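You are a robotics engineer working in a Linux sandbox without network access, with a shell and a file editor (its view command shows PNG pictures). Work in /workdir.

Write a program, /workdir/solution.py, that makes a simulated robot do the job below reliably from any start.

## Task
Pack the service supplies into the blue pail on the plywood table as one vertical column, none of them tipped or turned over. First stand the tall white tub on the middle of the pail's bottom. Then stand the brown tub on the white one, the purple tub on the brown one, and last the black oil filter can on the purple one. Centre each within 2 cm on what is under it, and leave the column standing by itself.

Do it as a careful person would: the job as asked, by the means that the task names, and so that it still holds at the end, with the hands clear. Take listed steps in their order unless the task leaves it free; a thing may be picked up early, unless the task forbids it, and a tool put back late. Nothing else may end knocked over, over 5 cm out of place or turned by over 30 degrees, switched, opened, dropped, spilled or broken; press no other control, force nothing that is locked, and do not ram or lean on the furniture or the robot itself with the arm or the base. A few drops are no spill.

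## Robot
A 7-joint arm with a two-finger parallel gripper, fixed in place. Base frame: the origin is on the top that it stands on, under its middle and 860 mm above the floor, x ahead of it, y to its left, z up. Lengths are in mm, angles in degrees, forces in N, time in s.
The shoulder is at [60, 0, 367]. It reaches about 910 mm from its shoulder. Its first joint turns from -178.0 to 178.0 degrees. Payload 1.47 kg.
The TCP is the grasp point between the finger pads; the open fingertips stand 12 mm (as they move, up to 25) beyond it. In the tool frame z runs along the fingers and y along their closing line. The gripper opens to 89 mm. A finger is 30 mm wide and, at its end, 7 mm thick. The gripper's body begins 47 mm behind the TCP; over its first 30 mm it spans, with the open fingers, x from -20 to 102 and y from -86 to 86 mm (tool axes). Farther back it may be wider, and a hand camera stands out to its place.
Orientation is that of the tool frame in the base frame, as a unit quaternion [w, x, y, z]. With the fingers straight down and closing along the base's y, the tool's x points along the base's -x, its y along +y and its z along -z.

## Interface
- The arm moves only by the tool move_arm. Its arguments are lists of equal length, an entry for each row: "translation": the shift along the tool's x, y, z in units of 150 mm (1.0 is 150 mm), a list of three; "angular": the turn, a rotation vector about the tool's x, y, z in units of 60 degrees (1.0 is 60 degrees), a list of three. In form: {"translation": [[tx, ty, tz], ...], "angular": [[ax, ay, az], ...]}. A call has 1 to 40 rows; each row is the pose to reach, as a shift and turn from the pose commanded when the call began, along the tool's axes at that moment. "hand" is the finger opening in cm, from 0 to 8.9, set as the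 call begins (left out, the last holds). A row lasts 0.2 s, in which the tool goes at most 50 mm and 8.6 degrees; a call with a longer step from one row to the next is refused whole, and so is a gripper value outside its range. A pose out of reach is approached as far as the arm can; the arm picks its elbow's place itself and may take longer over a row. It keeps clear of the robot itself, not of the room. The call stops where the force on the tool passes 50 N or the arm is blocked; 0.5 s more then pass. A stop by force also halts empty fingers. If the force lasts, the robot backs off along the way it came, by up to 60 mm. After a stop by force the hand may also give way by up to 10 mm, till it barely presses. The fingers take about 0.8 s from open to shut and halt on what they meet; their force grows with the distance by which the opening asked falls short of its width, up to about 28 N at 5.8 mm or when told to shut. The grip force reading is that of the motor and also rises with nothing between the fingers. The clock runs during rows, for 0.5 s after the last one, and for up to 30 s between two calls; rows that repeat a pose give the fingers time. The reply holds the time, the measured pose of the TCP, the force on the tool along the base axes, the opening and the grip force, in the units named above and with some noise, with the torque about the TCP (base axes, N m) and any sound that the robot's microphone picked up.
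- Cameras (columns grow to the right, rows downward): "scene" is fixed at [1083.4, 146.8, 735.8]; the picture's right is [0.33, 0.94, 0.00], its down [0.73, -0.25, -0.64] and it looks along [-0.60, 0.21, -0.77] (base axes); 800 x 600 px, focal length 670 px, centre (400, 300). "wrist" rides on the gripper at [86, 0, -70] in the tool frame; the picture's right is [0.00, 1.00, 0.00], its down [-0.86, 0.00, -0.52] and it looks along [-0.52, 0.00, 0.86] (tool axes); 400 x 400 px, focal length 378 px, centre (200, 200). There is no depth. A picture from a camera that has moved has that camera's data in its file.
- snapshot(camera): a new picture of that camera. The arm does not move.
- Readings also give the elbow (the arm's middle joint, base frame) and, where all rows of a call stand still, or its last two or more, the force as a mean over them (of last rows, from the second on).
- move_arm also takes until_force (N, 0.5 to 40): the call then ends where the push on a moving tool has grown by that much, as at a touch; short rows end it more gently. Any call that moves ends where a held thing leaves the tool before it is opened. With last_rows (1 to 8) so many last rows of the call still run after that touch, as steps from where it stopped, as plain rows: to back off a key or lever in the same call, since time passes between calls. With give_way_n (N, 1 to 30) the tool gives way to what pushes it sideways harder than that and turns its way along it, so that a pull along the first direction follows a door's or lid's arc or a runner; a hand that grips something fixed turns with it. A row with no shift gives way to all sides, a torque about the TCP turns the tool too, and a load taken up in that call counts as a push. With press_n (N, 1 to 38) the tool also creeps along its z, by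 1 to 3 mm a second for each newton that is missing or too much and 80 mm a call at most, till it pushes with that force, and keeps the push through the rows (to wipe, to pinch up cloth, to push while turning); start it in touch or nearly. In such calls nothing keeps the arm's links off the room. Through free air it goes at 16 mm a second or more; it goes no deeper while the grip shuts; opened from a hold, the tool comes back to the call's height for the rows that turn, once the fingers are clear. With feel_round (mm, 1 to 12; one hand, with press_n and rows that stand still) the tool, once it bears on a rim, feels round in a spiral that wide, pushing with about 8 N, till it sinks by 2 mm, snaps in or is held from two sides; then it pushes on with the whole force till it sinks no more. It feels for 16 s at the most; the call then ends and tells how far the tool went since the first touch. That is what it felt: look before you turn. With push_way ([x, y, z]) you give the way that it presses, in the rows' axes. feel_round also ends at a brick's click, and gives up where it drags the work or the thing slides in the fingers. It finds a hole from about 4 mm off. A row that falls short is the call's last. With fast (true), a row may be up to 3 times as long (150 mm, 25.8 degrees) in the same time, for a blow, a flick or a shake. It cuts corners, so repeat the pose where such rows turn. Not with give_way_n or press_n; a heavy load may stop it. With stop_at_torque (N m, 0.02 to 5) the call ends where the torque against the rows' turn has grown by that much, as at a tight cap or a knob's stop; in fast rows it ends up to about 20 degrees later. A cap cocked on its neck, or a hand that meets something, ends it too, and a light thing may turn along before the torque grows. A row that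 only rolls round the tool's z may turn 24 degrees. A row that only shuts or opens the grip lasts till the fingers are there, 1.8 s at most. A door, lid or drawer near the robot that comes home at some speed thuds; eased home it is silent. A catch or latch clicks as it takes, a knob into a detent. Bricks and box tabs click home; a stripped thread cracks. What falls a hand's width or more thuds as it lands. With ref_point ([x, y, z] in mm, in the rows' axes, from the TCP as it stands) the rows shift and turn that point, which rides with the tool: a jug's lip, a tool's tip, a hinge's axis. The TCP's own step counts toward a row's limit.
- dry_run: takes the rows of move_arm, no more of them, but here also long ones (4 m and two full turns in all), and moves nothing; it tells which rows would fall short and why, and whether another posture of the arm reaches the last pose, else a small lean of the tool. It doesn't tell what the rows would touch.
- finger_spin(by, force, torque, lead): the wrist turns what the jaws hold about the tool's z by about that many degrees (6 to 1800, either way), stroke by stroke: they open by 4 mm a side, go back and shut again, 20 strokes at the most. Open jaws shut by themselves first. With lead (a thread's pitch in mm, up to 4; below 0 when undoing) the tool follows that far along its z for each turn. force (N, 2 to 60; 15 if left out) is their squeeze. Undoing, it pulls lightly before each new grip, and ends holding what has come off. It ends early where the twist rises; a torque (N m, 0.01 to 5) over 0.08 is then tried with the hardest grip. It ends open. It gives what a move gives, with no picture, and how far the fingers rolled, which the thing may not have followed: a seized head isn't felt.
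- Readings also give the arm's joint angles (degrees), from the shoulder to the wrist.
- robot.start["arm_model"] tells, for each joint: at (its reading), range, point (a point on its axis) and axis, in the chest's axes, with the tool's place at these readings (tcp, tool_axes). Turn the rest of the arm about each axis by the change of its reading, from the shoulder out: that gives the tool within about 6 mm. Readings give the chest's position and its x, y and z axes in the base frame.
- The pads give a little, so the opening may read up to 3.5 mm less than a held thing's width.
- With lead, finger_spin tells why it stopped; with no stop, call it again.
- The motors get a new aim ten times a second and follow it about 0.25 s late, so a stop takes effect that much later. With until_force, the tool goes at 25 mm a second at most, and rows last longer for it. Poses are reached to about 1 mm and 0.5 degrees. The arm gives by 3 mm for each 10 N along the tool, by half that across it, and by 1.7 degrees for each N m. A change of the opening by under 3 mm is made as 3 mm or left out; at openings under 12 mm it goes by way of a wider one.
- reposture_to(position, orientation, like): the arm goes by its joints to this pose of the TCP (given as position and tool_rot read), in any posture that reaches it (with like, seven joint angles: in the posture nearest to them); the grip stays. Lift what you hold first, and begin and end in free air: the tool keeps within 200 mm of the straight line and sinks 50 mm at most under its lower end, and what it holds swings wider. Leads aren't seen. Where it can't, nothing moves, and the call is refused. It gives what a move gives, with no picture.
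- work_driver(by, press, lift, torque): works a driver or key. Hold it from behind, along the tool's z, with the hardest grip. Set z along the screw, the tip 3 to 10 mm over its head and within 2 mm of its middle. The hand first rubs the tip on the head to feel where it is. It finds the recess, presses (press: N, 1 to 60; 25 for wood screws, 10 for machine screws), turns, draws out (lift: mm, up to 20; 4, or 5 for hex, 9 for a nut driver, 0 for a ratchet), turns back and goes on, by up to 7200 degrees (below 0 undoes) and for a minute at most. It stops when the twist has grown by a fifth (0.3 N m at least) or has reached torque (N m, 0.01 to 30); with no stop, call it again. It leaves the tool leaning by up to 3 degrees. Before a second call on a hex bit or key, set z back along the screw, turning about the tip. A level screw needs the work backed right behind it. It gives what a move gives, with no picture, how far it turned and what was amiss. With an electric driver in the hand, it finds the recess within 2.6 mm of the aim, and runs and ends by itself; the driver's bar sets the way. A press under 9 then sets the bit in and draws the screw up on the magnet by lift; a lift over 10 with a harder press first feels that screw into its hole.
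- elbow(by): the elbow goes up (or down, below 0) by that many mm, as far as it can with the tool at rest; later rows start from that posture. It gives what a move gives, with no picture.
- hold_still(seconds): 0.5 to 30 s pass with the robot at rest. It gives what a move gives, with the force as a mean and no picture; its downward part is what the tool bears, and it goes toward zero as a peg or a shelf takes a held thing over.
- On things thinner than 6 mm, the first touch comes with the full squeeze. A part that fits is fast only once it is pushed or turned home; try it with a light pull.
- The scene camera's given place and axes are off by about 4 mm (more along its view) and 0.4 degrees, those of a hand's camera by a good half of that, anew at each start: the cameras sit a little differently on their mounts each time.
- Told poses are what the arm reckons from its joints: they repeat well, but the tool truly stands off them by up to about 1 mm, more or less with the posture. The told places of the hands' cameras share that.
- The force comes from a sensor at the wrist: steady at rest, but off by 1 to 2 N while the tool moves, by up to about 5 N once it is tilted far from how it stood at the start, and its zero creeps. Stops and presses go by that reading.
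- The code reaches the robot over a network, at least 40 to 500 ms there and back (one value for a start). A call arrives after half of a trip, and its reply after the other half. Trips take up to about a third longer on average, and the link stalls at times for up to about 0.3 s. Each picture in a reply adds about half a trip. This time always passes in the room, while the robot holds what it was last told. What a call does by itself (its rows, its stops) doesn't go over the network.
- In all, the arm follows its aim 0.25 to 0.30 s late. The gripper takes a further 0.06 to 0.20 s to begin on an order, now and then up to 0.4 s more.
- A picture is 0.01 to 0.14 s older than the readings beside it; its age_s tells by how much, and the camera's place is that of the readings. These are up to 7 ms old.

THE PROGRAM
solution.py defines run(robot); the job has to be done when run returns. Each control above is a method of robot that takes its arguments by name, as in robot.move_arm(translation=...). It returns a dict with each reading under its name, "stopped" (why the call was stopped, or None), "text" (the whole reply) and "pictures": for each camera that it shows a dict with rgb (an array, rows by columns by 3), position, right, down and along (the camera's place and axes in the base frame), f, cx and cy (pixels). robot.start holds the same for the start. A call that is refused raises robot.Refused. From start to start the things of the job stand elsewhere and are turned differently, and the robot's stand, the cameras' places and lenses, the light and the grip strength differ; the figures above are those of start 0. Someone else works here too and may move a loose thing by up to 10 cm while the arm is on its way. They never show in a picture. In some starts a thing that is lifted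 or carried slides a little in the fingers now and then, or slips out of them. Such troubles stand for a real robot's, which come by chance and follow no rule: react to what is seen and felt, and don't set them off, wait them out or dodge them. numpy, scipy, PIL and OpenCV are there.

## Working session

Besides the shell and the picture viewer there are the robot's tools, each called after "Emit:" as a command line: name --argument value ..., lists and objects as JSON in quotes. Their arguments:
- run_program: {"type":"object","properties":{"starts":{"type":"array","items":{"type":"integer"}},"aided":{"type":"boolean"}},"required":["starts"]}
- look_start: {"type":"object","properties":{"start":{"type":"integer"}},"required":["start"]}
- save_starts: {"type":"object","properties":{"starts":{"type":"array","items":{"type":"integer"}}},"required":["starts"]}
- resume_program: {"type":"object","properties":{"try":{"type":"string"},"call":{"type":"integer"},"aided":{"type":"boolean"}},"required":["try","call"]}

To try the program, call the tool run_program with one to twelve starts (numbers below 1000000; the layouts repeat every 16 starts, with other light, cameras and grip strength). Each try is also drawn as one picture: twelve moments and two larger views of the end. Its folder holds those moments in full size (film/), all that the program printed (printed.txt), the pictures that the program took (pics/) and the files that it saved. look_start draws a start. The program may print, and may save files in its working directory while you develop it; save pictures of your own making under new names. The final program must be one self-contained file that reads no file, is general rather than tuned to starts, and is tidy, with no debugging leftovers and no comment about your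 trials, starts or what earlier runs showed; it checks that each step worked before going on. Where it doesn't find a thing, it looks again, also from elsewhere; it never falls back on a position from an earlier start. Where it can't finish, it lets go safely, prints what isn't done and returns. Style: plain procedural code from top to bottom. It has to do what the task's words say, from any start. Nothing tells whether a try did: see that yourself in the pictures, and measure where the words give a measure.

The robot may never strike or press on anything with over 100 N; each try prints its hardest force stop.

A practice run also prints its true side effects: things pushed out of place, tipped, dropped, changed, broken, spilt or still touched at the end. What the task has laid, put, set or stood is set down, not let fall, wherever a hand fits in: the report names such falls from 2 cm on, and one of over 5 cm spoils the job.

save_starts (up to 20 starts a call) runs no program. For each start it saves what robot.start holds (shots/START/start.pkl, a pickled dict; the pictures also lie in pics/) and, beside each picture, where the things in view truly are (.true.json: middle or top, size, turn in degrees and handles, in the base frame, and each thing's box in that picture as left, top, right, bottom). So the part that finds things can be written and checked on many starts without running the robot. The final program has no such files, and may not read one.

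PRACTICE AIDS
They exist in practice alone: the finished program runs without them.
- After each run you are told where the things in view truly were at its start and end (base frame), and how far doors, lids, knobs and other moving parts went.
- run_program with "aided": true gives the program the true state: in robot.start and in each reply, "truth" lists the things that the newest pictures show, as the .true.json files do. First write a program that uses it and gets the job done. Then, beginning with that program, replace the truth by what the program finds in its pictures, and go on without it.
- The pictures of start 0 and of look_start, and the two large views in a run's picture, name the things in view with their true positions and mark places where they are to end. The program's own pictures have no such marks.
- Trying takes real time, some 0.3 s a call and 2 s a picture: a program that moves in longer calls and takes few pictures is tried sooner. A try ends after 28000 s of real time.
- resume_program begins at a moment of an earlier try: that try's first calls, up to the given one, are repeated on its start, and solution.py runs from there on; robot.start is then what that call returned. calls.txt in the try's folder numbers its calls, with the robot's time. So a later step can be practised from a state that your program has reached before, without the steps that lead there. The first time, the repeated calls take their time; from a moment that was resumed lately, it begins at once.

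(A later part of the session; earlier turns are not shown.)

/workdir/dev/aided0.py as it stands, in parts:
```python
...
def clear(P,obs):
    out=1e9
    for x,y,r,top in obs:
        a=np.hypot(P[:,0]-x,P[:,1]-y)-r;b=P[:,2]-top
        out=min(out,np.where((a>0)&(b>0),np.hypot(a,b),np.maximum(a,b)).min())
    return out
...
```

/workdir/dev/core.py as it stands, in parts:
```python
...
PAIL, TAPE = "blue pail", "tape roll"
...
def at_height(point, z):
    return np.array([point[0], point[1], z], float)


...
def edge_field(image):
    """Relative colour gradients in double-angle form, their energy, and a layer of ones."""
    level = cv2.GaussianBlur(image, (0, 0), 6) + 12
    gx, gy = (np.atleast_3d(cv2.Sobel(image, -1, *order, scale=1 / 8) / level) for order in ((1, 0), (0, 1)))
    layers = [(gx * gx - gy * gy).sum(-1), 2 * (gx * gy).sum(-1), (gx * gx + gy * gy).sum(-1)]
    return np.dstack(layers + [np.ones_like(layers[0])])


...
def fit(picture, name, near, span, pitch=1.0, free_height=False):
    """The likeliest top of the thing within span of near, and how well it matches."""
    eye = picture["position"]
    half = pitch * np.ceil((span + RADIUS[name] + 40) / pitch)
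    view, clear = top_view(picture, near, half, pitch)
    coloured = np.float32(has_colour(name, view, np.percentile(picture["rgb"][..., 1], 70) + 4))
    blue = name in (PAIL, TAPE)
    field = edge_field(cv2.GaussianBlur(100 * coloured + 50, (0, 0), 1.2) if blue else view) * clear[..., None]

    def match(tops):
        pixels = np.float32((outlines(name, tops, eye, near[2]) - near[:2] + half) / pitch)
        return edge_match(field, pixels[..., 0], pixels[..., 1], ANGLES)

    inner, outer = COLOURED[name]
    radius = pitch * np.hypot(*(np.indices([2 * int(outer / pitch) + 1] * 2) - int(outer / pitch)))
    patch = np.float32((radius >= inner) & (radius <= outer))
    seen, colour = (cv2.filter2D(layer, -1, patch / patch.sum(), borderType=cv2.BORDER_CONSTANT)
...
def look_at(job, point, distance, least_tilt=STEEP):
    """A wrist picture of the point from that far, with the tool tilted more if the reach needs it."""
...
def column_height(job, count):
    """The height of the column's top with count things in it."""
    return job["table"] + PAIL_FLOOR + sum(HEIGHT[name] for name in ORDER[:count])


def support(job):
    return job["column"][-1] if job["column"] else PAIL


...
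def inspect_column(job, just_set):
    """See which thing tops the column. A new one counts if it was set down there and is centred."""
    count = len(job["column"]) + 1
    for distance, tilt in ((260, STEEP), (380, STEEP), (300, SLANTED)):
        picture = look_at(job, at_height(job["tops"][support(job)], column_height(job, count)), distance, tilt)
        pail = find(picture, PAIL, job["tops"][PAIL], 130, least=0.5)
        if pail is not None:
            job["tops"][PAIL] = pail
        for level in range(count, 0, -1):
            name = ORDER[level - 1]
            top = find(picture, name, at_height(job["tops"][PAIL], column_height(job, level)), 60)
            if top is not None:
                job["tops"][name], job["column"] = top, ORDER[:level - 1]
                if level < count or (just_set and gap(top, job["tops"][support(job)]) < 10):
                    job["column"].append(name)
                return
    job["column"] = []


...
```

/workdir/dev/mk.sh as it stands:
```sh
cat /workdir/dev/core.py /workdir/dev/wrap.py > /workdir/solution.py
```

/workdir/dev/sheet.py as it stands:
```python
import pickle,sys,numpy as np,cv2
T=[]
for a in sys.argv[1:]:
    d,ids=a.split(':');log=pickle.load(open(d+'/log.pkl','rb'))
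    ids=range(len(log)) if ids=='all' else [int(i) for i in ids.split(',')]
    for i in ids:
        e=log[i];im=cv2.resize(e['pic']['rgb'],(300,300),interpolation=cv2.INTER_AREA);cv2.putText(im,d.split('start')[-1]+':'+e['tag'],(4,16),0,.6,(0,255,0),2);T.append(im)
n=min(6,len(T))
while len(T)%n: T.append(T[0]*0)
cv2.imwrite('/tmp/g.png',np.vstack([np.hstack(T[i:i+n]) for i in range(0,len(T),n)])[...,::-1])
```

```bash
cd /workdir && grep -vE " move " runs/011_start126/dev.txt | cut -c1-140 | sed -n 80,125p; python3 dev/sheet.py runs/011_start126:5,16,17,18,19,20
```

```text
 107.2   fit 17 oil filter can span 300 [958.2 356.7  12.1] 0.40
 108.7 PIC 18 wrist
 108.7   fit 18 tape roll span 300 [761.3 143.7 -12.9] 0.24
 108.7   fit 18 blue pail span 30 [798.3 282.   66.1] 0.80
 108.7   fit 18 purple tub span 300 [770.1 270.7   4.1] 0.00
 108.7   fit 18 oil filter can span 30 [501.5 402.4  12.1] 0.00
 108.7   fit 18 oil filter can span 300 [958.2 356.4  12.1] 0.40
 110.8 PIC 19 wrist
 110.8   fit 19 tape roll span 300 [844.6 221.6 -12.9] 0.19
 110.8   fit 19 blue pail span 30 [799.3 282.   66.1] 0.70
 110.8   fit 19 purple tub span 300 [770.1 270.7   4.1] 0.00
 110.8   fit 19 oil filter can span 30 [501.5 402.4  12.1] 0.00
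 110.8   fit 19 oil filter can span 300 [945.  377.7  12.1] 0.17
 112.9 PIC 20 wrist
 112.9   fit 20 tape roll span 300 [773.5 284.8 -12.9] 0.36
 112.9   fit 20 blue pail span 30 [801.6 283.2  66.1] 0.37
 112.9   fit 20 blue pail span 300 [801.7 283.5  66.1] 0.36
 112.9   fit 20 purple tub span 300 [583.3 199.5   4.1] 0.00
 112.9   fit 20 oil filter can span 30 [501.8 402.6  12.1] 0.66
 114.5 PIC 21 wrist
 114.5   fit 21 tape roll span 300 [772.7 283.1 -12.9] 0.42
 114.5   fit 21 blue pail span 30 [801.6 282.8  66.1] 0.36
 114.5   fit 21 blue pail span 300 [801.4 283.2  66.1] 0.36
 114.5   fit 21 purple tub span 300 [583.3 199.5   4.1] 0.00
 114.5   fit 21 oil filter can span 30 [501.6 402.5  12.1] 0.63
 116.3 PIC 22 wrist
 116.3   fit 22 tape roll span 300 [834.1 358.4 -12.9] 0.14
 116.3   fit 22 blue pail span 30 [796.4 282.4  66.1] 0.45
 116.3   fit 22 blue pail span 300 [796.9 283.1  66.1] 0.46
 116.3   fit 22 purple tub span 300 [583.3 199.5   4.1] 0.00
 116.3   fit 22 oil filter can span 30 [501.2 402.2  12.1] 0.72
 120.7 PIC 23 wrist
 120.7   fit 23 tape roll span 300 [625.  663.2 -12.9] 0.92
 120.7   fit 23 blue pail span 30 [799.3 282.   66.1] 0.00
 120.7   fit 23 blue pail span 300 [634.7 497.3  66.1] 0.00
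 120.7   fit 23 purple tub span 300 [529.5 565.5   4.1] 0.87
 120.7   fit 23 oil filter can span 30 [501.2 403.   12.1] 0.87
 122.8 PIC 24 wrist
 122.8   fit 24 tape roll span 30 [624.7 662.8 -12.9] 0.91
 122.8   fit 24 blue pail span 30 [799.3 282.   66.1] 0.00
 122.8   fit 24 blue pail span 300 [529.5 565.5  66.1] 0.00
 122.8   fit 24 purple tub span 30 [528.8 565.9   4.1] 0.87
 122.8   fit 24 oil filter can span 30 [500.8 403.   12.1] 0.85
 122.8 PLAN purple tub turn 0 tilt 25 depth 28 room 56.8 reach 50
 131.0 PIC 25 wrist
 131.0   fit 25 purple tub span 120 [529.1 566.    4.1] 0.89
```

View /tmp/g.png

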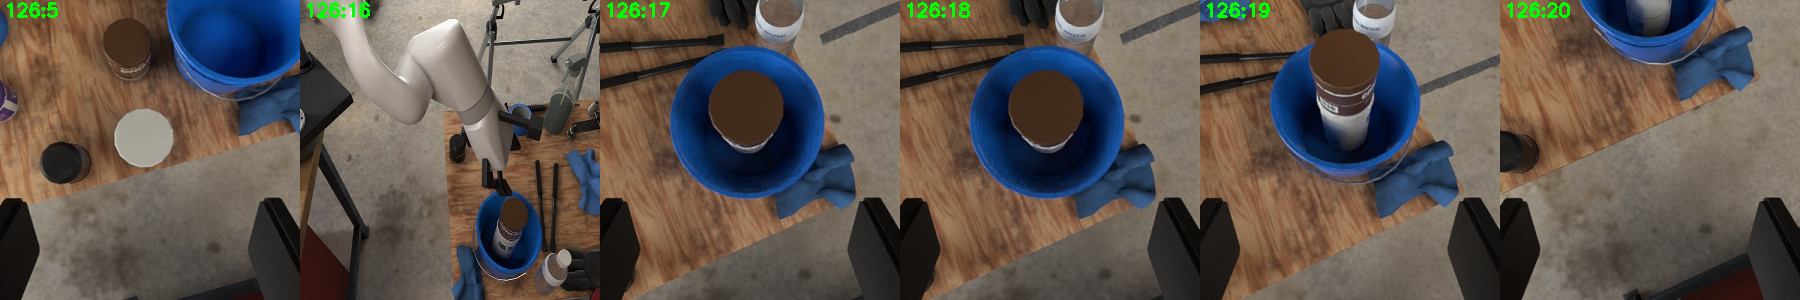

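```bash
cd /workdir && for d in runs/006_* runs/007_* runs/009_* runs/010_* runs/011_*; do awk -v d=$d '/GRIP .* True/{n=$3} /held thing left/{print d, n, $0}' $d/dev.txt | cut -c1-120; done
```

```text
runs/006_start13 white   35.3 move [667.4 368.2 226.1] err [  0.4   0.9 -58.9] reach 87 uf None False stopped in row 9: 
runs/006_start13 purple  166.6 move [518.2 599.4 241.1] err [  0.5  -0.1 -84. ] reach 79 uf None False stopped in row 13
runs/006_start15 white   29.3 move [ 713.9 -200.2  227.3] err [ -0.2  -0.8 -59.4] reach 131 uf None False stopped in row
runs/006_start15 oil  179.1 move [689.2 -51.9 307.3] err [  -0.5   -0.8 -133.3] reach 189 uf None False stopped in row 1
runs/006_start15 oil  205.5 move [692.1 -12.2 307.3] err [  0.2   0.3 -41. ] reach 188 uf None False stopped in row 20: 
runs/006_start15 oil  227.8 move [690.  -14.  307.3] err [   0.5    1.7 -165.7] reach 190 uf None False stopped in row 1
runs/006_start15 oil  252.8 move [661.4  -9.5 307.3] err [  0.    0.4 -22.4] reach 217 uf None False stopped in row 22: 
runs/006_start4 purple  120.0 move [560.1 537.  244.2] err [   0.5    0.3 -115.7] reach 99 uf None False stopped in row 
runs/007_start17 brown   75.1 move [676.  420.6 181.7] err [  -0.3    0.2 -105.8] reach 67 uf None False stopped in row 
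runs/007_start17 purple  157.5 move [707.3 247.9 248.4] err [-76.  176.    0.2] reach 155 uf None False stopped in row 1
runs/007_start22 purple  131.2 move [611.4 517.9 243.3] err [ 1.000e-01  8.000e-01 -1.016e+02] reach 60 uf None False st
runs/009_start105 oil  160.1 move [567.4 424.7 310.2] err [-1.000e-01  1.000e-01 -2.201e+02] reach 158 uf None False sto
runs/009_start108 purple  127.3 move [506.4 593.6 244.5] err [  -0.2   -0.3 -177.2] reach 71 uf None False stopped in ro
runs/010_start114 oil  161.8 move [537.  429.9 311.2] err [  1.4  -2.2 -34.2] reach 178 uf None False stopped in row 18:
runs/010_start120 brown   77.9 move [685.8 486.8 182.3] err [  0.3  -0.1 -71. ] reach 56 uf None False stopped in row 8:
runs/010_start120 purple  154.0 move [522.4 605.9 241.6] err [   1.1    0.4 -158.4] reach 53 uf None False stopped in ro
runs/011_start127 oil  167.0 move [690.  -51.9 311.9] err [  0.1   0.9 -27.4] reach 187 uf None False stopped in row 18:
```

```bash
cd /workdir && sed -n '180p;537p' dev/core.py && python3 - <<'EOF'
import re
p='dev/core.py'
s=open(p).read()
a='''    field = edge_field(cv2.GaussianBlur(100 * coloured + 50, (0, 0), 1.2) if blue else view) * clear[..., None]
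'''
b='''    image = cv2.GaussianBlur(100 * coloured + 50, (0, 0), 1.2) if name in (PAIL, TAPE) else view
    field = edge_field(image) * clear[..., None]
'''
assert a in s
s=s.replace('    blue = name in (PAIL, TAPE)\n'+a,b)
a='''        picture = look_at(job, at_height(job["tops"][support(job)], column_height(job, count)), distance, tilt)
'''
b='''        expected = at_height(job["tops"][support(job)], column_height(job, count))
        picture = look_at(job, expected, distance, tilt)
'''
assert a in s
s=s.replace(a,b)
open(p,'w').write(s)
import ast
t=ast.parse(s)
names=[n.id for n in ast.walk(t) if isinstance(n,ast.Name) and isinstance(n.ctx,ast.Load)]
defs=[n.name for n in t.body if isinstance(n,ast.FunctionDef)]+[x.id for n in t.body if isinstance(n,ast.Assign) for tg in n.targets for x in ast.walk(tg) if isinstance(x,ast.Name)]
print('unused top-level:',[d for d in defs if d not in names])
for f in [n for n in ast.walk(t) if isinstance(n,ast.FunctionDef)]:
    st={x.id for x in ast.walk(f) if isinstance(x,ast.Name) and isinstance(x.ctx,ast.Store)}|{a.arg for a in f.args.args}
    ld={x.id for x in ast.walk(f) if isinstance(x,ast.Name) and isinstance(x.ctx,ast.Load)}
    if st-ld-{'_'}: print(f.name,'unused locals',st-ld)
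print('longest line',max(map(len,s.splitlines())))
EOF
cp dev/core.py solution.py && python3 -c "import solution" && grep -nE "open\(|pickle|truth|import |DEV|TODO" solution.py; grep -n "#" solution.py | grep -v -- "-----"; md5sum solution.py
```

```text
    field = edge_field(cv2.GaussianBlur(100 * coloured + 50, (0, 0), 1.2) if blue else view) * clear[..., None]
        picture = look_at(job, at_height(job["tops"][support(job)], column_height(job, count)), distance, tilt)
unused top-level: ['run']
longest line 110
6:import cv2
7:import numpy as np
8:from scipy.spatial.transform import Rotation
16:# What a thing shows to a camera: an outline around rings (radius, depth under
17:# the top), and its colour between two radii of its top.
27:STEEP, SLANTED = 35, 50  # tool tilts at which the wrist camera looks down, or in from the side
28:SLIDE = 58  # a thing that is still in the fingers has slid down by less than this
29:RANGE = 960  # nothing farther from the shoulder than this belongs to the job
30:# The open hand as boxes (x, y and z ranges) in the tool frame, mirrored in y.
95:            walls.append((top - 10 * UP, 80, RADIUS[name] + 6))  # the bail and its lugs
368:                blank_out(picture, circle(top, 42))  # its core looks like a lid
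423:        deepest = min((41 - RINGS[name][0][0] * sin) / cos, 32)  # keeps the top off the gripper's body
459:                return False  # it has been moved, so the grasp needs a new plan
482:            return False  # nothing bears it
494:        # Stop short, where the camera sees the support past the held thing.
03dfa8cb3fd49f3dbd95ec96066321b2  solution.py
```

Emit:
run_program --starts '[5003,5004,5005,5006,5007,5008,5009,5010,5011,5012,5013,5014]'

```text
start 5003: the program ran to its end; ended at 183 s after 90 calls; force stops 0; side effects: none; picture: runs/012_start5003/film.png
truly, at the start (base frame, mm): tire talc tub middle [142.0, 640.0, 7.0], turned -163.0 degrees; blue pail top [365.0, 762.0, -56.0], turned -90.0 degrees; copper paste tub middle [176.0, 787.0, -23.0], turned -30.0 degrees; metal polish tub middle [-12.0, 788.0, -28.0], turned -23.0 degrees; oil filter middle [-2.0, 648.0, -24.0], turned -87.0 degrees
truly, at the end (base frame, mm): tire talc tub middle [368.0, 764.0, 10.0], turned -178.0 degrees; copper paste tub middle [368.0, 764.0, 113.0], turned -29.0 degrees; metal polish tub middle [369.0, 764.0, 181.0], turned -51.0 degrees; oil filter middle [370.0, 763.0, 248.0], turned -115.0 degrees; pail bail middle [386.0, 702.0, 15.0], turned to -0.0 degrees (shut 0.0, open 236.0)
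truly, parts that move: pail bail turns from 0 (shut) to 236 (open) degrees: -0 at the start, -0 to -0 on the way, -0 at the end
The column stands in the pail.

start 5004: the program ran to its end; ended at 183 s after 102 calls; force stops 0; side effects: none; picture: runs/012_start5004/film.png
truly, at the start (base frame, mm): tire talc tub middle [487.0, 435.0, 7.0], turned 117.0 degrees; blue pail top [797.0, 281.0, -56.0], turned -135.0 degrees; copper paste tub middle [696.0, 410.0, -23.0], turned -67.0 degrees; metal polish tub middle [505.0, 594.0, -28.0], turned 50.0 degrees; oil filter middle [611.0, 478.0, -24.0], turned -64.0 degrees
truly, at the end (base frame, mm): tire talc tub middle [798.0, 280.0, 10.0], turned 92.0 degrees; copper paste tub middle [799.0, 279.0, 113.0], turned -39.0 degrees; metal polish tub middle [798.0, 278.0, 181.0], turned 17.0 degrees; oil filter middle [799.0, 278.0, 248.0], turned -84.0 degrees; pail bail middle [770.0, 224.0, 15.0], turned to -0.0 degrees (shut 0.0, open 236.0)
truly, parts that move: pail bail turns from 0 (shut) to 236 (open) degrees: -0 at the start, -0 to -0 on the way, -0 at the end
The column stands in the pail.

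start 5005: the program ran to its end; ended at 192 s after 98 calls; force stops 0; side effects: none; picture: runs/012_start5005/film.png
truly, at the start (base frame, mm): tire talc tub middle [667.0, 369.0, 7.0], turned 116.0 degrees; blue pail top [797.0, 281.0, -56.0], turned -135.0 degrees; copper paste tub middle [477.0, 406.0, -23.0], turned -131.0 degrees; metal polish tub middle [518.0, 599.0, -28.0], turned 82.0 degrees; oil filter middle [544.0, 475.0, -24.0], turned -42.0 degrees; pail bail middle [770.0, 224.0, 15.0], turned to -0.0 degrees (shut 0.0, open 236.0); small pail middle [797.0, 281.0, 3.0], turned -135.0 degrees; oily shop rag middle [760.0, 152.0, -46.0], its own corners [[737.0, 223.0, -28.0], [680.0, 180.0, -56.0], [732.0, 90.0, -55.0], [834.0, 125.0, -58.0]], 39% lying open
truly, at the end (base frame, mm): tire talc tub middle [797.0, 281.0, 10.0], turned 108.0 degrees; copper paste tub middle [796.0, 280.0, 113.0], turned -155.0 degrees; metal polish tub middle [797.0, 281.0, 181.0], turned 51.0 degrees; oil filter middle [796.0, 280.0, 248.0], turned -66.0 degrees; pail bail middle [770.0, 224.0, 15.0], turned to -0.0 degrees (shut 0.0, open 236.0)
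truly, parts that move: pail bail turns from 0 (shut) to 236 (open) degrees: -0 at the start, -0 to -0 on the way, -0 at the end; degreaser spray bottle trigger turns from 0 (shut) to 24 (open) degrees: -0 at the start, -0 to -0 on the way, -0 at the end
The column stands in the pail.

start 5006: the program ran to its end; ended at 176 s after 103 calls; force stops 0; side effects: none; picture: runs/012_start5006/film.png
truly, at the start (base frame, mm): tire talc tub middle [588.0, 308.0, 7.0], turned 44.0 degrees; blue pail top [797.0, 281.0, -56.0], turned -135.0 degrees; copper paste tub middle [704.0, 406.0, -23.0], turned -14.0 degrees; metal polish tub middle [528.0, 565.0, -28.0], turned -170.0 degrees; oil filter middle [501.0, 402.0, -24.0], turned 61.0 degrees
truly, at the end (base frame, mm): tire talc tub middle [798.0, 280.0, 10.0], turned 34.0 degrees; copper paste tub middle [798.0, 279.0, 113.0], turned 20.0 degrees; metal polish tub middle [798.0, 278.0, 181.0], turned 160.0 degrees; oil filter middle [796.0, 278.0, 248.0], turned 39.0 degrees; pail bail middle [770.0, 224.0, 15.0], turned to -0.0 degrees (shut 0.0, open 236.0)
truly, parts that move: pail bail turns from 0 (shut) to 236 (open) degrees: -0 at the start, -0 to -0 on the way, -0 at the end; degreaser spray bottle trigger turns from 0 (shut) to 24 (open) degrees: -0 at the start, -0 to -0 on the way, -0 at the end
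The column stands in the pail.

start 5007: the program ran to its end; ended at 215 s after 108 calls; force stops 0; side effects: none; picture: runs/012_start5007/film.png
truly, at the start (base frame, mm): tire talc tub middle [714.0, -200.0, 7.0], turned -55.0 degrees; blue pail top [762.0, -365.0, -56.0], turned 180.0 degrees; copper paste tub middle [834.0, -222.0, -23.0], turned -85.0 degrees; metal polish tub middle [800.0, -63.0, -28.0], turned 102.0 degrees; oil filter middle [689.0, -52.0, -24.0], turned -164.0 degrees
truly, at the end (base frame, mm): tire talc tub middle [763.0, -366.0, 10.0], turned -66.0 degrees; copper paste tub middle [764.0, -366.0, 113.0], turned -72.0 degrees; metal polish tub middle [764.0, -367.0, 181.0], turned 77.0 degrees; oil filter middle [764.0, -367.0, 248.0], turned 173.0 degrees; pail bail middle [702.0, -386.0, 15.0], turned to -0.0 degrees (shut 0.0, open 236.0)
truly, parts that move: pail bail turns from 0 (shut) to 236 (open) degrees: -0 at the start, -0 to -0 on the way, -0 at the end
The column stands in the pail.

start 5008: the program ran to its end; ended at 194 s after 98 calls; force stops 0; side effects: none; picture: runs/012_start5008/film.png
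truly, at the start (base frame, mm): tire talc tub middle [653.0, 362.0, 7.0], turned -141.0 degrees; blue pail top [797.0, 281.0, -56.0], turned -135.0 degrees; copper paste tub middle [636.0, 490.0, -23.0], turned -52.0 degrees; metal polish tub middle [520.0, 588.0, -28.0], turned -41.0 degrees; oil filter middle [509.0, 381.0, -24.0], turned 139.0 degrees
truly, at the end (base frame, mm): tire talc tub middle [796.0, 280.0, 10.0], turned -138.0 degrees; copper paste tub middle [796.0, 281.0, 113.0], turned -73.0 degrees; metal polish tub middle [796.0, 281.0, 181.0], turned -72.0 degrees; oil filter middle [796.0, 282.0, 248.0], turned 121.0 degrees; pail bail middle [770.0, 224.0, 15.0], turned to -0.0 degrees (shut 0.0, open 236.0)
truly, parts that move: pail bail turns from 0 (shut) to 236 (open) degrees: -0 at the start, -0 to -0 on the way, -0 at the end; degreaser spray bottle trigger turns from 0 (shut) to 24 (open) degrees: -0 at the start, -0 to -0 on the way, -0 at the end
The column stands in the pail.

start 5009: the program ran to its end; ended at 170 s after 88 calls; force stops 0; side effects: none; picture: runs/012_start5009/film.png
truly, at the start (base frame, mm): tire talc tub middle [581.0, 334.0, 7.0], turned -89.0 degrees; blue pail top [797.0, 281.0, -56.0], turned -135.0 degrees; copper paste tub middle [674.0, 420.0, -23.0], turned -39.0 degrees; metal polish tub middle [535.0, 559.0, -28.0], turned 100.0 degrees; oil filter middle [426.0, 454.0, -24.0], turned -41.0 degrees
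truly, at the end (base frame, mm): tire talc tub middle [796.0, 281.0, 10.0], turned -100.0 degrees; copper paste tub middle [796.0, 281.0, 113.0], turned -33.0 degrees; metal polish tub middle [795.0, 282.0, 181.0], turned 71.0 degrees; oil filter middle [795.0, 282.0, 248.0], turned -74.0 degrees; pail bail middle [770.0, 224.0, 15.0], turned to -0.0 degrees (shut 0.0, open 236.0)
truly, parts that move: pail bail turns from 0 (shut) to 236 (open) degrees: -0 at the start, -0 to -0 on the way, -0 at the end
The column stands in the pail.

start 5010: the program ran to its end; ended at 184 s after 89 calls; force stops 0; side effects: none; picture: runs/012_start5010/film.png
truly, at the start (base frame, mm): tire talc tub middle [622.0, 331.0, 7.0], turned -144.0 degrees; blue pail top [797.0, 281.0, -56.0], turned -135.0 degrees; copper paste tub middle [650.0, 453.0, -23.0], turned 131.0 degrees; metal polish tub middle [414.0, 486.0, -28.0], turned 76.0 degrees; oil filter middle [537.0, 429.0, -24.0], turned -56.0 degrees; tire inflator fill button middle [358.0, -379.0, 60.0], slid to -0.0 (shut 0.0, open 5.0)
truly, at the end (base frame, mm): tire talc tub middle [797.0, 282.0, 10.0], turned -153.0 degrees; copper paste tub middle [797.0, 282.0, 113.0], turned 114.0 degrees; metal polish tub middle [796.0, 282.0, 181.0], turned 42.0 degrees; oil filter middle [795.0, 282.0, 248.0], turned -78.0 degrees; pail bail middle [770.0, 224.0, 15.0], turned to -0.0 degrees (shut 0.0, open 236.0)
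truly, parts that move: tire inflator fill button slides from 0 (shut) to 5 (open) mm: -0 at the start, -0 to -0 on the way, -0 at the end; pail bail turns from 0 (shut) to 236 (open) degrees: -0 at the start, -0 to -0 on the way, -0 at the end
The column stands in the pail.

start 5011: the program ran to its end; ended at 216 s after 107 calls; force stops 0; side effects: none; picture: runs/012_start5011/film.png
truly, at the start (base frame, mm): tire talc tub middle [555.0, 373.0, 7.0], turned -96.0 degrees; blue pail top [797.0, 281.0, -56.0], turned -135.0 degrees; copper paste tub middle [707.0, 443.0, -23.0], turned 29.0 degrees; metal polish tub middle [573.0, 535.0, -28.0], turned 37.0 degrees; oil filter middle [502.0, 472.0, -24.0], turned -42.0 degrees
truly, at the end (base frame, mm): tire talc tub middle [795.0, 279.0, 10.0], turned -113.0 degrees; copper paste tub middle [794.0, 277.0, 113.0], turned 34.0 degrees; metal polish tub middle [795.0, 277.0, 181.0], turned 8.0 degrees; oil filter middle [795.0, 277.0, 248.0], turned -69.0 degrees; pail bail middle [770.0, 224.0, 15.0], turned to -0.0 degrees (shut 0.0, open 236.0)
truly, parts that move: pail bail turns from 0 (shut) to 236 (open) degrees: -0 at the start, -0 to -0 on the way, -0 at the end
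The column stands in the pail.

start 5012: the program ran to its end; ended at 191 s after 94 calls; force stops 0; side effects: none; picture: runs/012_start5012/film.png
truly, at the start (base frame, mm): tire talc tub middle [636.0, 361.0, 7.0], turned -37.0 degrees; copper paste tub middle [726.0, 443.0, -23.0], turned -172.0 degrees; metal polish tub middle [559.0, 536.0, -28.0], turned -28.0 degrees; oil filter middle [445.0, 432.0, -24.0], turned 49.0 degrees
truly, at the end (base frame, mm): tire talc tub middle [797.0, 280.0, 10.0], turned -49.0 degrees; copper paste tub middle [797.0, 280.0, 113.0], turned -160.0 degrees; metal polish tub middle [795.0, 279.0, 181.0], turned -54.0 degrees; oil filter middle [793.0, 279.0, 248.0], turned 22.0 degrees; pail bail middle [770.0, 224.0, 15.0], turned to -0.0 degrees (shut 0.0, open 236.0)
truly, parts that move: pail bail turns from 0 (shut) to 236 (open) degrees: -0 at the start, -0 to -0 on the way, -0 at the end
The column stands in the pail.

start 5013: the program ran to its end; ended at 240 s after 124 calls; force stops 0; side effects: none; picture: runs/012_start5013/film.png
truly, at the start (base frame, mm): tire talc tub middle [645.0, 334.0, 7.0], turned 39.0 degrees; blue pail top [832.0, 316.0, -56.0], turned -135.0 degrees; copper paste tub middle [704.0, 484.0, -23.0], turned -150.0 degrees; metal polish tub middle [567.0, 593.0, -28.0], turned -62.0 degrees; oil filter middle [559.0, 432.0, -24.0], turned 11.0 degrees
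truly, at the end (base frame, mm): tire talc tub middle [832.0, 317.0, 10.0], turned 27.0 degrees; copper paste tub middle [832.0, 318.0, 113.0], turned 151.0 degrees; metal polish tub middle [830.0, 318.0, 181.0], turned -83.0 degrees; oil filter middle [829.0, 318.0, 248.0], turned -8.0 degrees; pail bail middle [805.0, 259.0, 15.0], turned to -0.0 degrees (shut 0.0, open 236.0)
truly, parts that move: pail bail turns from 0 (shut) to 236 (open) degrees: -0 at the start, -0 to -0 on the way, -0 at the end; degreaser spray bottle trigger turns from 0 (shut) to 24 (open) degrees: -0 at the start, -0 to -0 on the way, -0 at the end
The column stands in the pail.

start 5014: the program ran to its end; ended at 194 s after 87 calls; force stops 0; side effects: none; picture: runs/012_start5014/film.png
truly, at the start (base frame, mm): tire talc tub middle [575.0, 346.0, 7.0], turned -29.0 degrees; copper paste tub middle [718.0, 436.0, -23.0], turned -41.0 degrees; metal polish tub middle [611.0, 518.0, -28.0], turned -73.0 degrees; oil filter middle [430.0, 530.0, -24.0], turned 82.0 degrees
truly, at the end (base frame, mm): tire talc tub middle [799.0, 282.0, 10.0], turned -42.0 degrees; copper paste tub middle [802.0, 283.0, 113.0], turned -25.0 degrees; metal polish tub middle [803.0, 284.0, 181.0], turned -94.0 degrees; oil filter middle [805.0, 285.0, 248.0], turned 43.0 degrees; pail bail middle [770.0, 224.0, 15.0], turned to -0.0 degrees (shut 0.0, open 236.0); small pail middle [797.0, 281.0, 3.0], turned -135.0 degrees
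truly, parts that move: pail bail turns from 0 (shut) to 236 (open) degrees: -0 at the start, -0 to -0 on the way, -0 at the end; degreaser spray bottle trigger turns from 0 (shut) to 24 (open) degrees: -0 at the start, -0 to -0 on the way, -0 at the end
The column stands in the pail.
```

```bash
cd /workdir && ls runs/012_start5013 runs/012_start5013/film | head -40; head -5 runs/012_start5013/calls.txt | cut -c1-250; for d in runs/012_*; do echo "== $d: left-tool $(grep -ciE 'left the tool' $d/calls.txt) thud $(grep -ci thud $d/calls.txt) blocked $(grep -ci block $d/calls.txt)"; done
```

```text
runs/012_start5013:
calls.txt
film
film.png
pics
printed.txt
solution.py

runs/012_start5013/film:
00_0s.png
01_12s.png
02_26s.png
03_45s.png
04_65s.png
05_85s.png
06_98s.png
07_119s.png
08_144s.png
09_172s.png
10_206s.png
11_240s.png
1 0.1 s snapshot
2 4.5 s reposture_to
3 5.8 s move_arm
4 6.0 s snapshot
5 9.2 s move_arm
== runs/012_start5003: left-tool 0 thud 0 blocked 0
== runs/012_start5004: left-tool 0 thud 0 blocked 0
== runs/012_start5005: left-tool 0 thud 0 blocked 0
== runs/012_start5006: left-tool 0 thud 0 blocked 0
== runs/012_start5007: left-tool 0 thud 0 blocked 0
== runs/012_start5008: left-tool 0 thud 0 blocked 0
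== runs/012_start5009: left-tool 0 thud 0 blocked 0
== runs/012_start5010: left-tool 0 thud 0 blocked 0
== runs/012_start5011: left-tool 0 thud 0 blocked 0
== runs/012_start5012: left-tool 0 thud 0 blocked 0
== runs/012_start5013: left-tool 0 thud 0 blocked 0
== runs/012_start5014: left-tool 0 thud 0 blocked 0
```

```bash
cd /workdir && python3 - <<'EOF'
from PIL import Image, ImageDraw
import glob
ds=sorted(glob.glob('runs/012_*'))
W,H=400,300
S=Image.new('RGB',(4*W,3*H))
for i,d in enumerate(ds):
    im=Image.open(d+'/film.png').convert('RGB').crop((53,600,586,1000)).resize((W,H))
    ImageDraw.Draw(im).text((4,4),d[-4:],fill=(0,255,0))
    S.paste(im,((i%4)*W,(i//4)*H))
S.save('/tmp/ends.png')
EOF
```

```text
(no output)
```

View /tmp/ends.png

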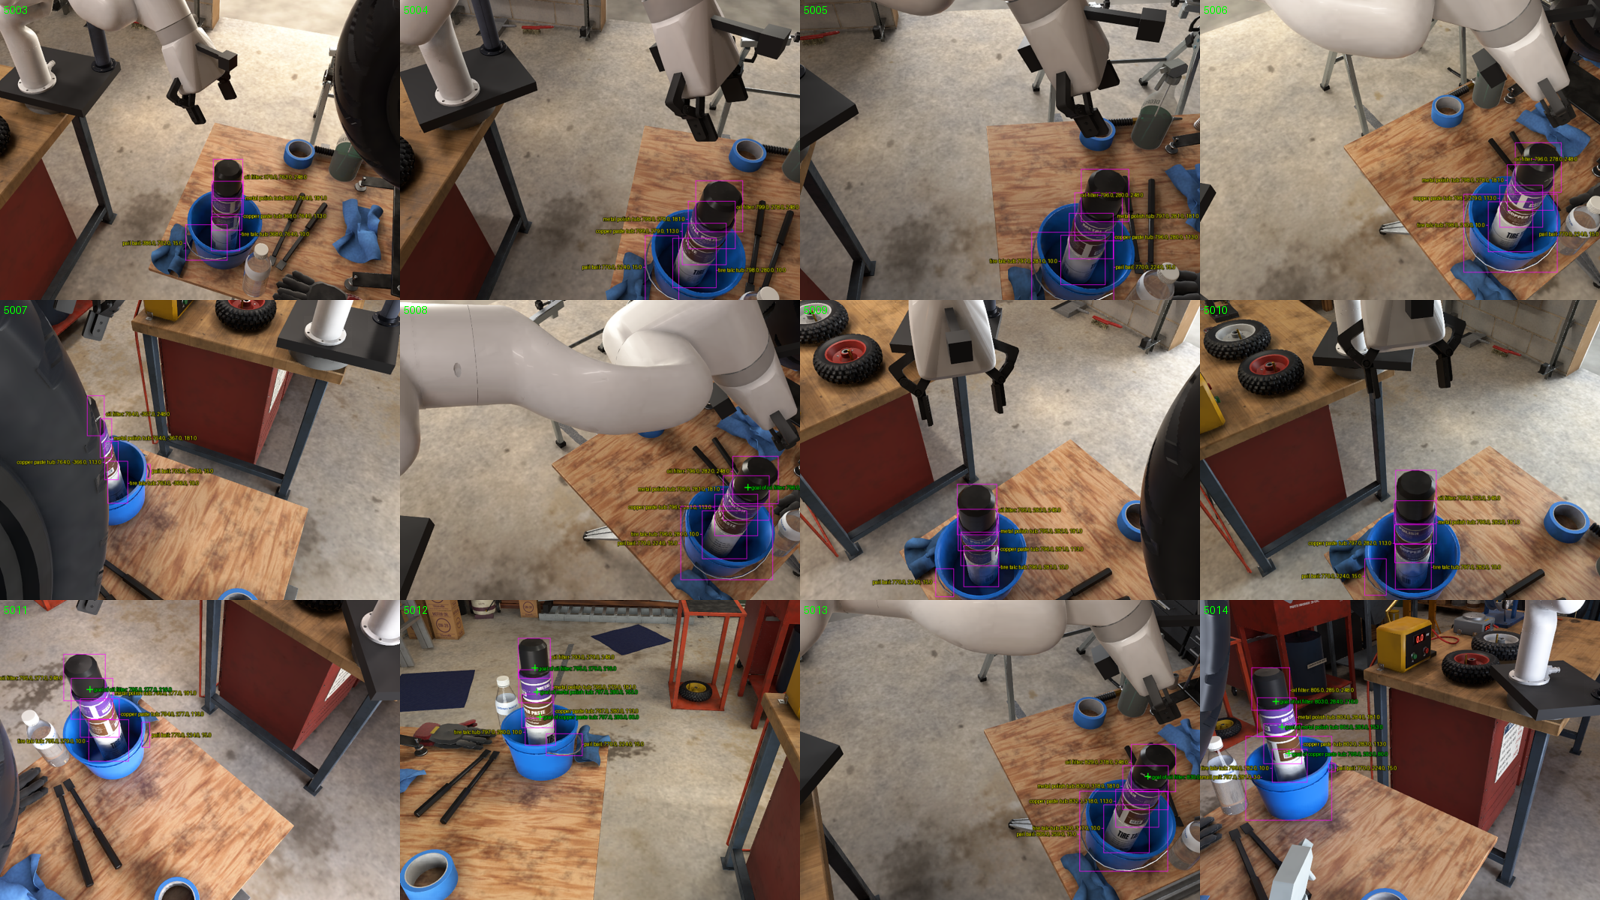

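```bash
cd /workdir && ls runs/012_start5013/pics | head -8; cat runs/012_start5013/printed.txt; python3 - <<'EOF'
import glob
for d in sorted(glob.glob('runs/012_*'))+['runs/010_start120','runs/010_start119']:
    out=[];n=0;k=0
    for l in open(d+'/calls.txt'):
        p=l.split()
        if p[-1]=='snapshot': out.append('%d[%d]'%(n,k));n=0;k+=1
        else: n+=1
    print(d[5:],' '.join(out))
EOF
```

```text
000_scene.json
000_scene.png
000_wrist.json
000_wrist.png
001_scene.json
001_scene.png
005_wrist.json
005_wrist.png
The column stands in the pail.
012_start5003 0[0] 2[1] 1[2] 1[3] 0[4] 1[5] 1[6] 2[7] 5[8] 7[9] 1[10] 3[11] 5[12] 7[13] 1[14] 3[15] 5[16] 7[17] 1[18] 3[19] 5[20] 7[21]
012_start5004 0[0] 2[1] 1[2] 1[3] 0[4] 1[5] 1[6] 1[7] 1[8] 1[9] 1[10] 1[11] 1[12] 2[13] 5[14] 7[15] 1[16] 3[17] 5[18] 7[19] 1[20] 3[21] 5[22] 7[23] 1[24] 3[25] 5[26] 7[27]
012_start5005 0[0] 2[1] 1[2] 1[3] 0[4] 1[5] 1[6] 2[7] 2[8] 1[9] 2[10] 5[11] 7[12] 1[13] 3[14] 5[15] 7[16] 1[17] 3[18] 5[19] 7[20] 1[21] 3[22] 5[23] 7[24]
012_start5006 0[0] 2[1] 1[2] 1[3] 0[4] 1[5] 2[6] 5[7] 7[8] 1[9] 3[10] 5[11] 7[12] 0[13] 1[14] 1[15] 1[16] 1[17] 1[18] 1[19] 1[20] 1[21] 3[22] 5[23] 7[24] 1[25] 3[26] 5[27] 7[28]
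012_start5007 0[0] 2[1] 1[2] 1[3] 1[4] 0[5] 1[6] 2[7] 5[8] 7[9] 1[10] 3[11] 5[12] 7[13] 1[14] 3[15] 9[16] 1[17] 1[18] 3[19] 5[20] 7[21] 1[22] 3[23] 5[24] 7[25]
012_start5008 0[0] 2[1] 1[2] 1[3] 0[4] 1[5] 1[6] 2[7] 2[8] 1[9] 2[10] 5[11] 7[12] 1[13] 3[14] 5[15] 7[16] 1[17] 3[18] 5[19] 7[20] 1[21] 3[22] 5[23] 7[24]
012_start5009 0[0] 2[1] 1[2] 1[3] 0[4] 1[5] 2[6] 5[7] 7[8] 1[9] 3[10] 5[11] 7[12] 1[13] 3[14] 5[15] 7[16] 1[17] 3[18] 5[19] 7[20]
012_start5010 0[0] 2[1] 1[2] 1[3] 0[4] 1[5] 2[6] 5[7] 7[8] 1[9] 3[10] 5[11] 7[12] 0[13] 1[14] 3[15] 5[16] 7[17] 1[18] 3[19] 5[20] 7[21]
012_start5011 0[0] 2[1] 1[2] 1[3] 0[4] 1[5] 2[6] 2[7] 2[8] 5[9] 6[10] 1[11] 3[12] 8[13] 1[14] 3[15] 5[16] 7[17] 1[18] 3[19] 5[20] 6[21] 1[22] 3[23] 5[24] 7[25]
012_start5012 0[0] 2[1] 1[2] 1[3] 0[4] 1[5] 1[6] 1[7] 1[8] 2[9] 5[10] 7[11] 1[12] 3[13] 5[14] 7[15] 1[16] 3[17] 5[18] 7[19] 1[20] 3[21] 5[22] 7[23]
012_start5013 0[0] 2[1] 1[2] 1[3] 0[4] 1[5] 2[6] 2[7] 2[8] 5[9] 7[10] 1[11] 3[12] 8[13] 1[14] 1[15] 3[16] 5[17] 7[18] 1[19] 3[20] 8[21] 3[22] 5[23] 7[24] 1[25] 3[26] 5[27] 7[28]
012_start5014 0[0] 2[1] 1[2] 1[3] 0[4] 1[5] 2[6] 5[7] 7[8] 1[9] 3[10] 5[11] 7[12] 1[13] 3[14] 5[15] 6[16] 1[17] 3[18] 5[19] 7[20]
010_start120 0[0] 2[1] 1[2] 1[3] 0[4] 1[5] 2[6] 5[7] 6[8] 1[9] 3[10] 8[11] 1[12] 3[13] 5[14] 7[15] 0[16] 1[17] 3[18] 8[19] 3[20] 5[21] 7[22] 1[23] 3[24] 5[25] 7[26]
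010_start119 0[0] 2[1] 1[2] 1[3] 0[4] 1[5] 2[6] 2[7] 2[8] 5[9] 7[10] 1[11] 3[12] 5[13] 7[14] 1[15] 3[16] 5[17] 7[18] 1[19] 3[20] 5[21] 7[22]
```

```bash
cd /workdir && python3 - <<'EOF'
from PIL import Image, ImageDraw
import glob
rows=[('5007',[14,15,16,17,18,19,20]),('5011',[5,6,7,12,13,14,15]),('5013',[12,13,14,19,20,21,22]),('5005',[5,6,7,8,9,10,11]),('5008',[5,6,7,8,9,10,11])]
W=220
S=Image.new('RGB',(7*W,len(rows)*W))
for r,(s,ids) in enumerate(rows):
    fs=[f for f in sorted(glob.glob(f'runs/012_start{s}/pics/*.png')) if '/000_' not in f]
    print(s,len(fs))
    for c,i in enumerate(ids):
        if i<len(fs):
            im=Image.open(fs[i]).convert('RGB').resize((W,W))
            ImageDraw.Draw(im).text((3,3),f'{s}:{i} {fs[i].split("/")[-1][:3]}',fill=(0,255,0))
            S.paste(im,(c*W,r*W))
S.save('/tmp/slips.png')
EOF
```

```text
5007 26
5011 26
5013 29
5005 25
5008 25
```

View /tmp/slips.png

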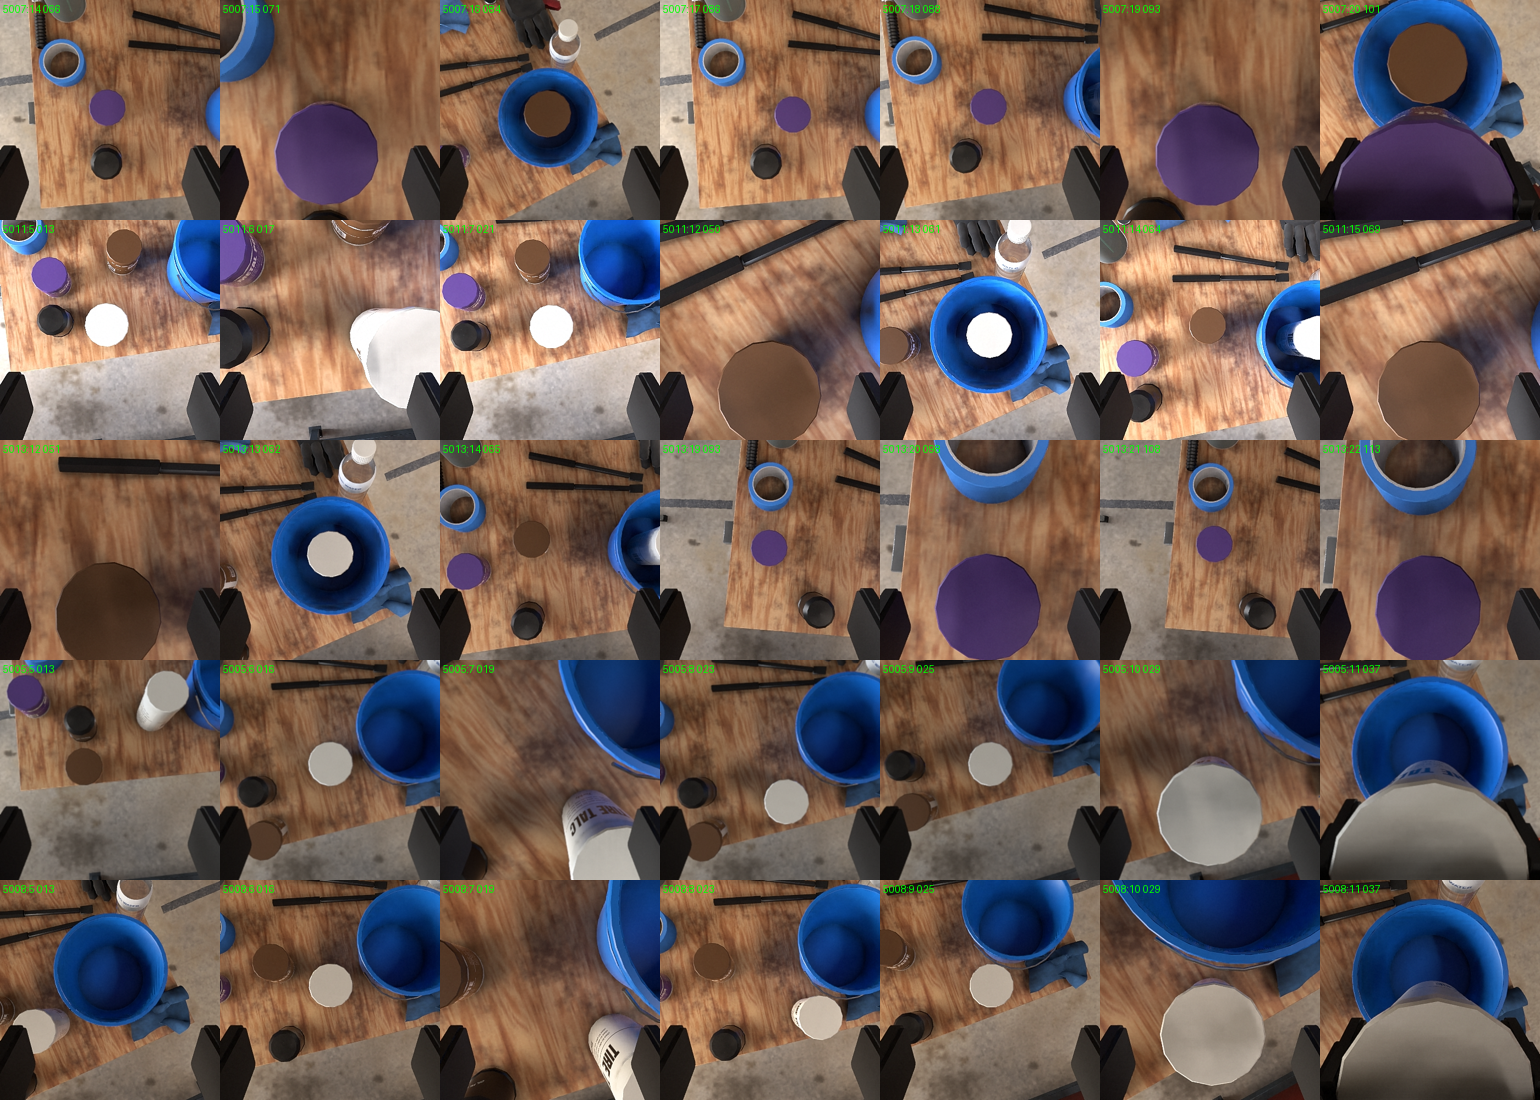

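View /workdir/runs/012_start5013/film.png

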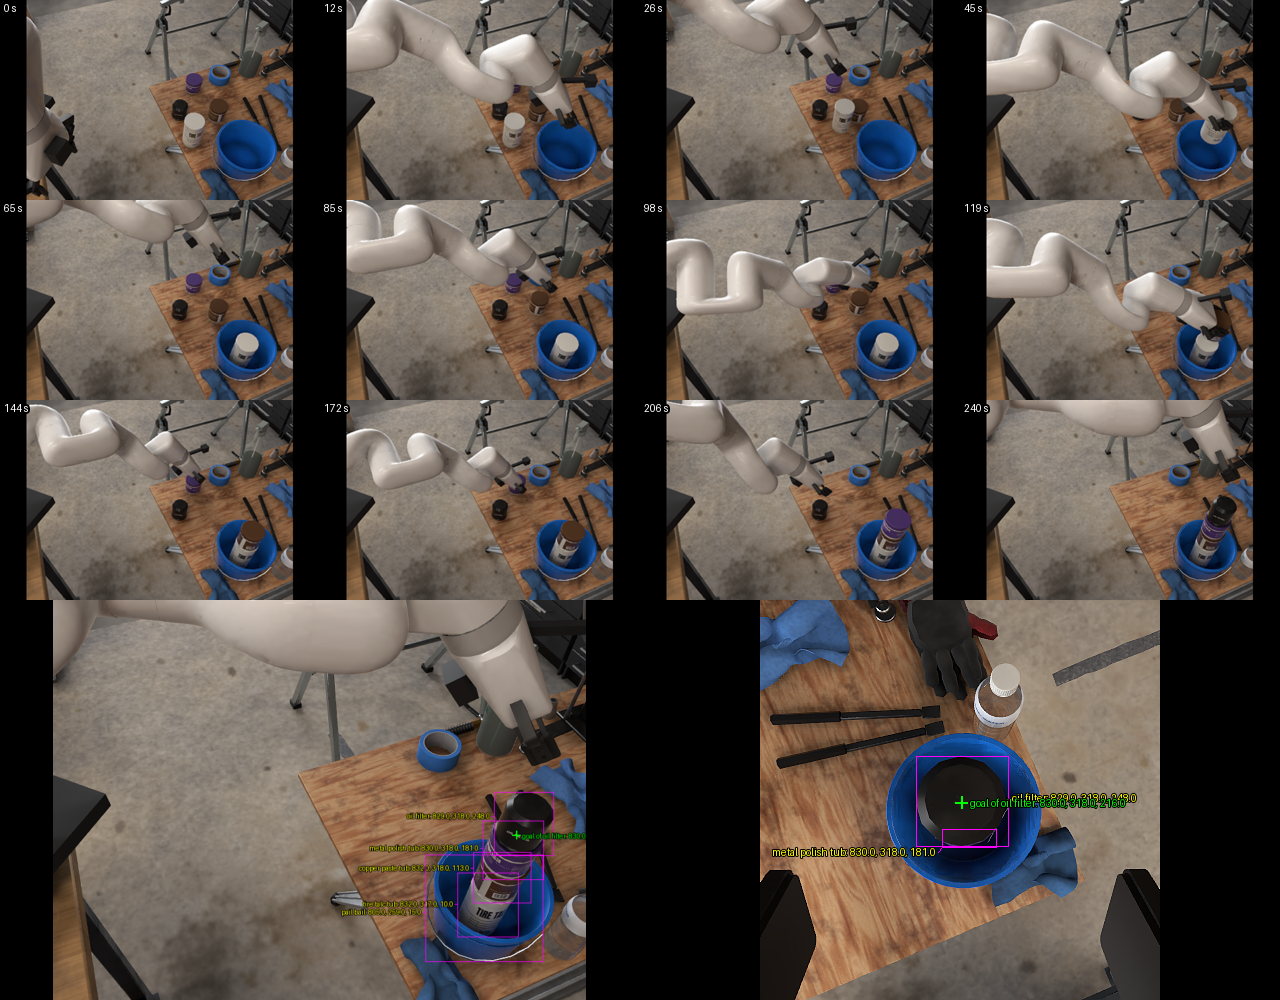

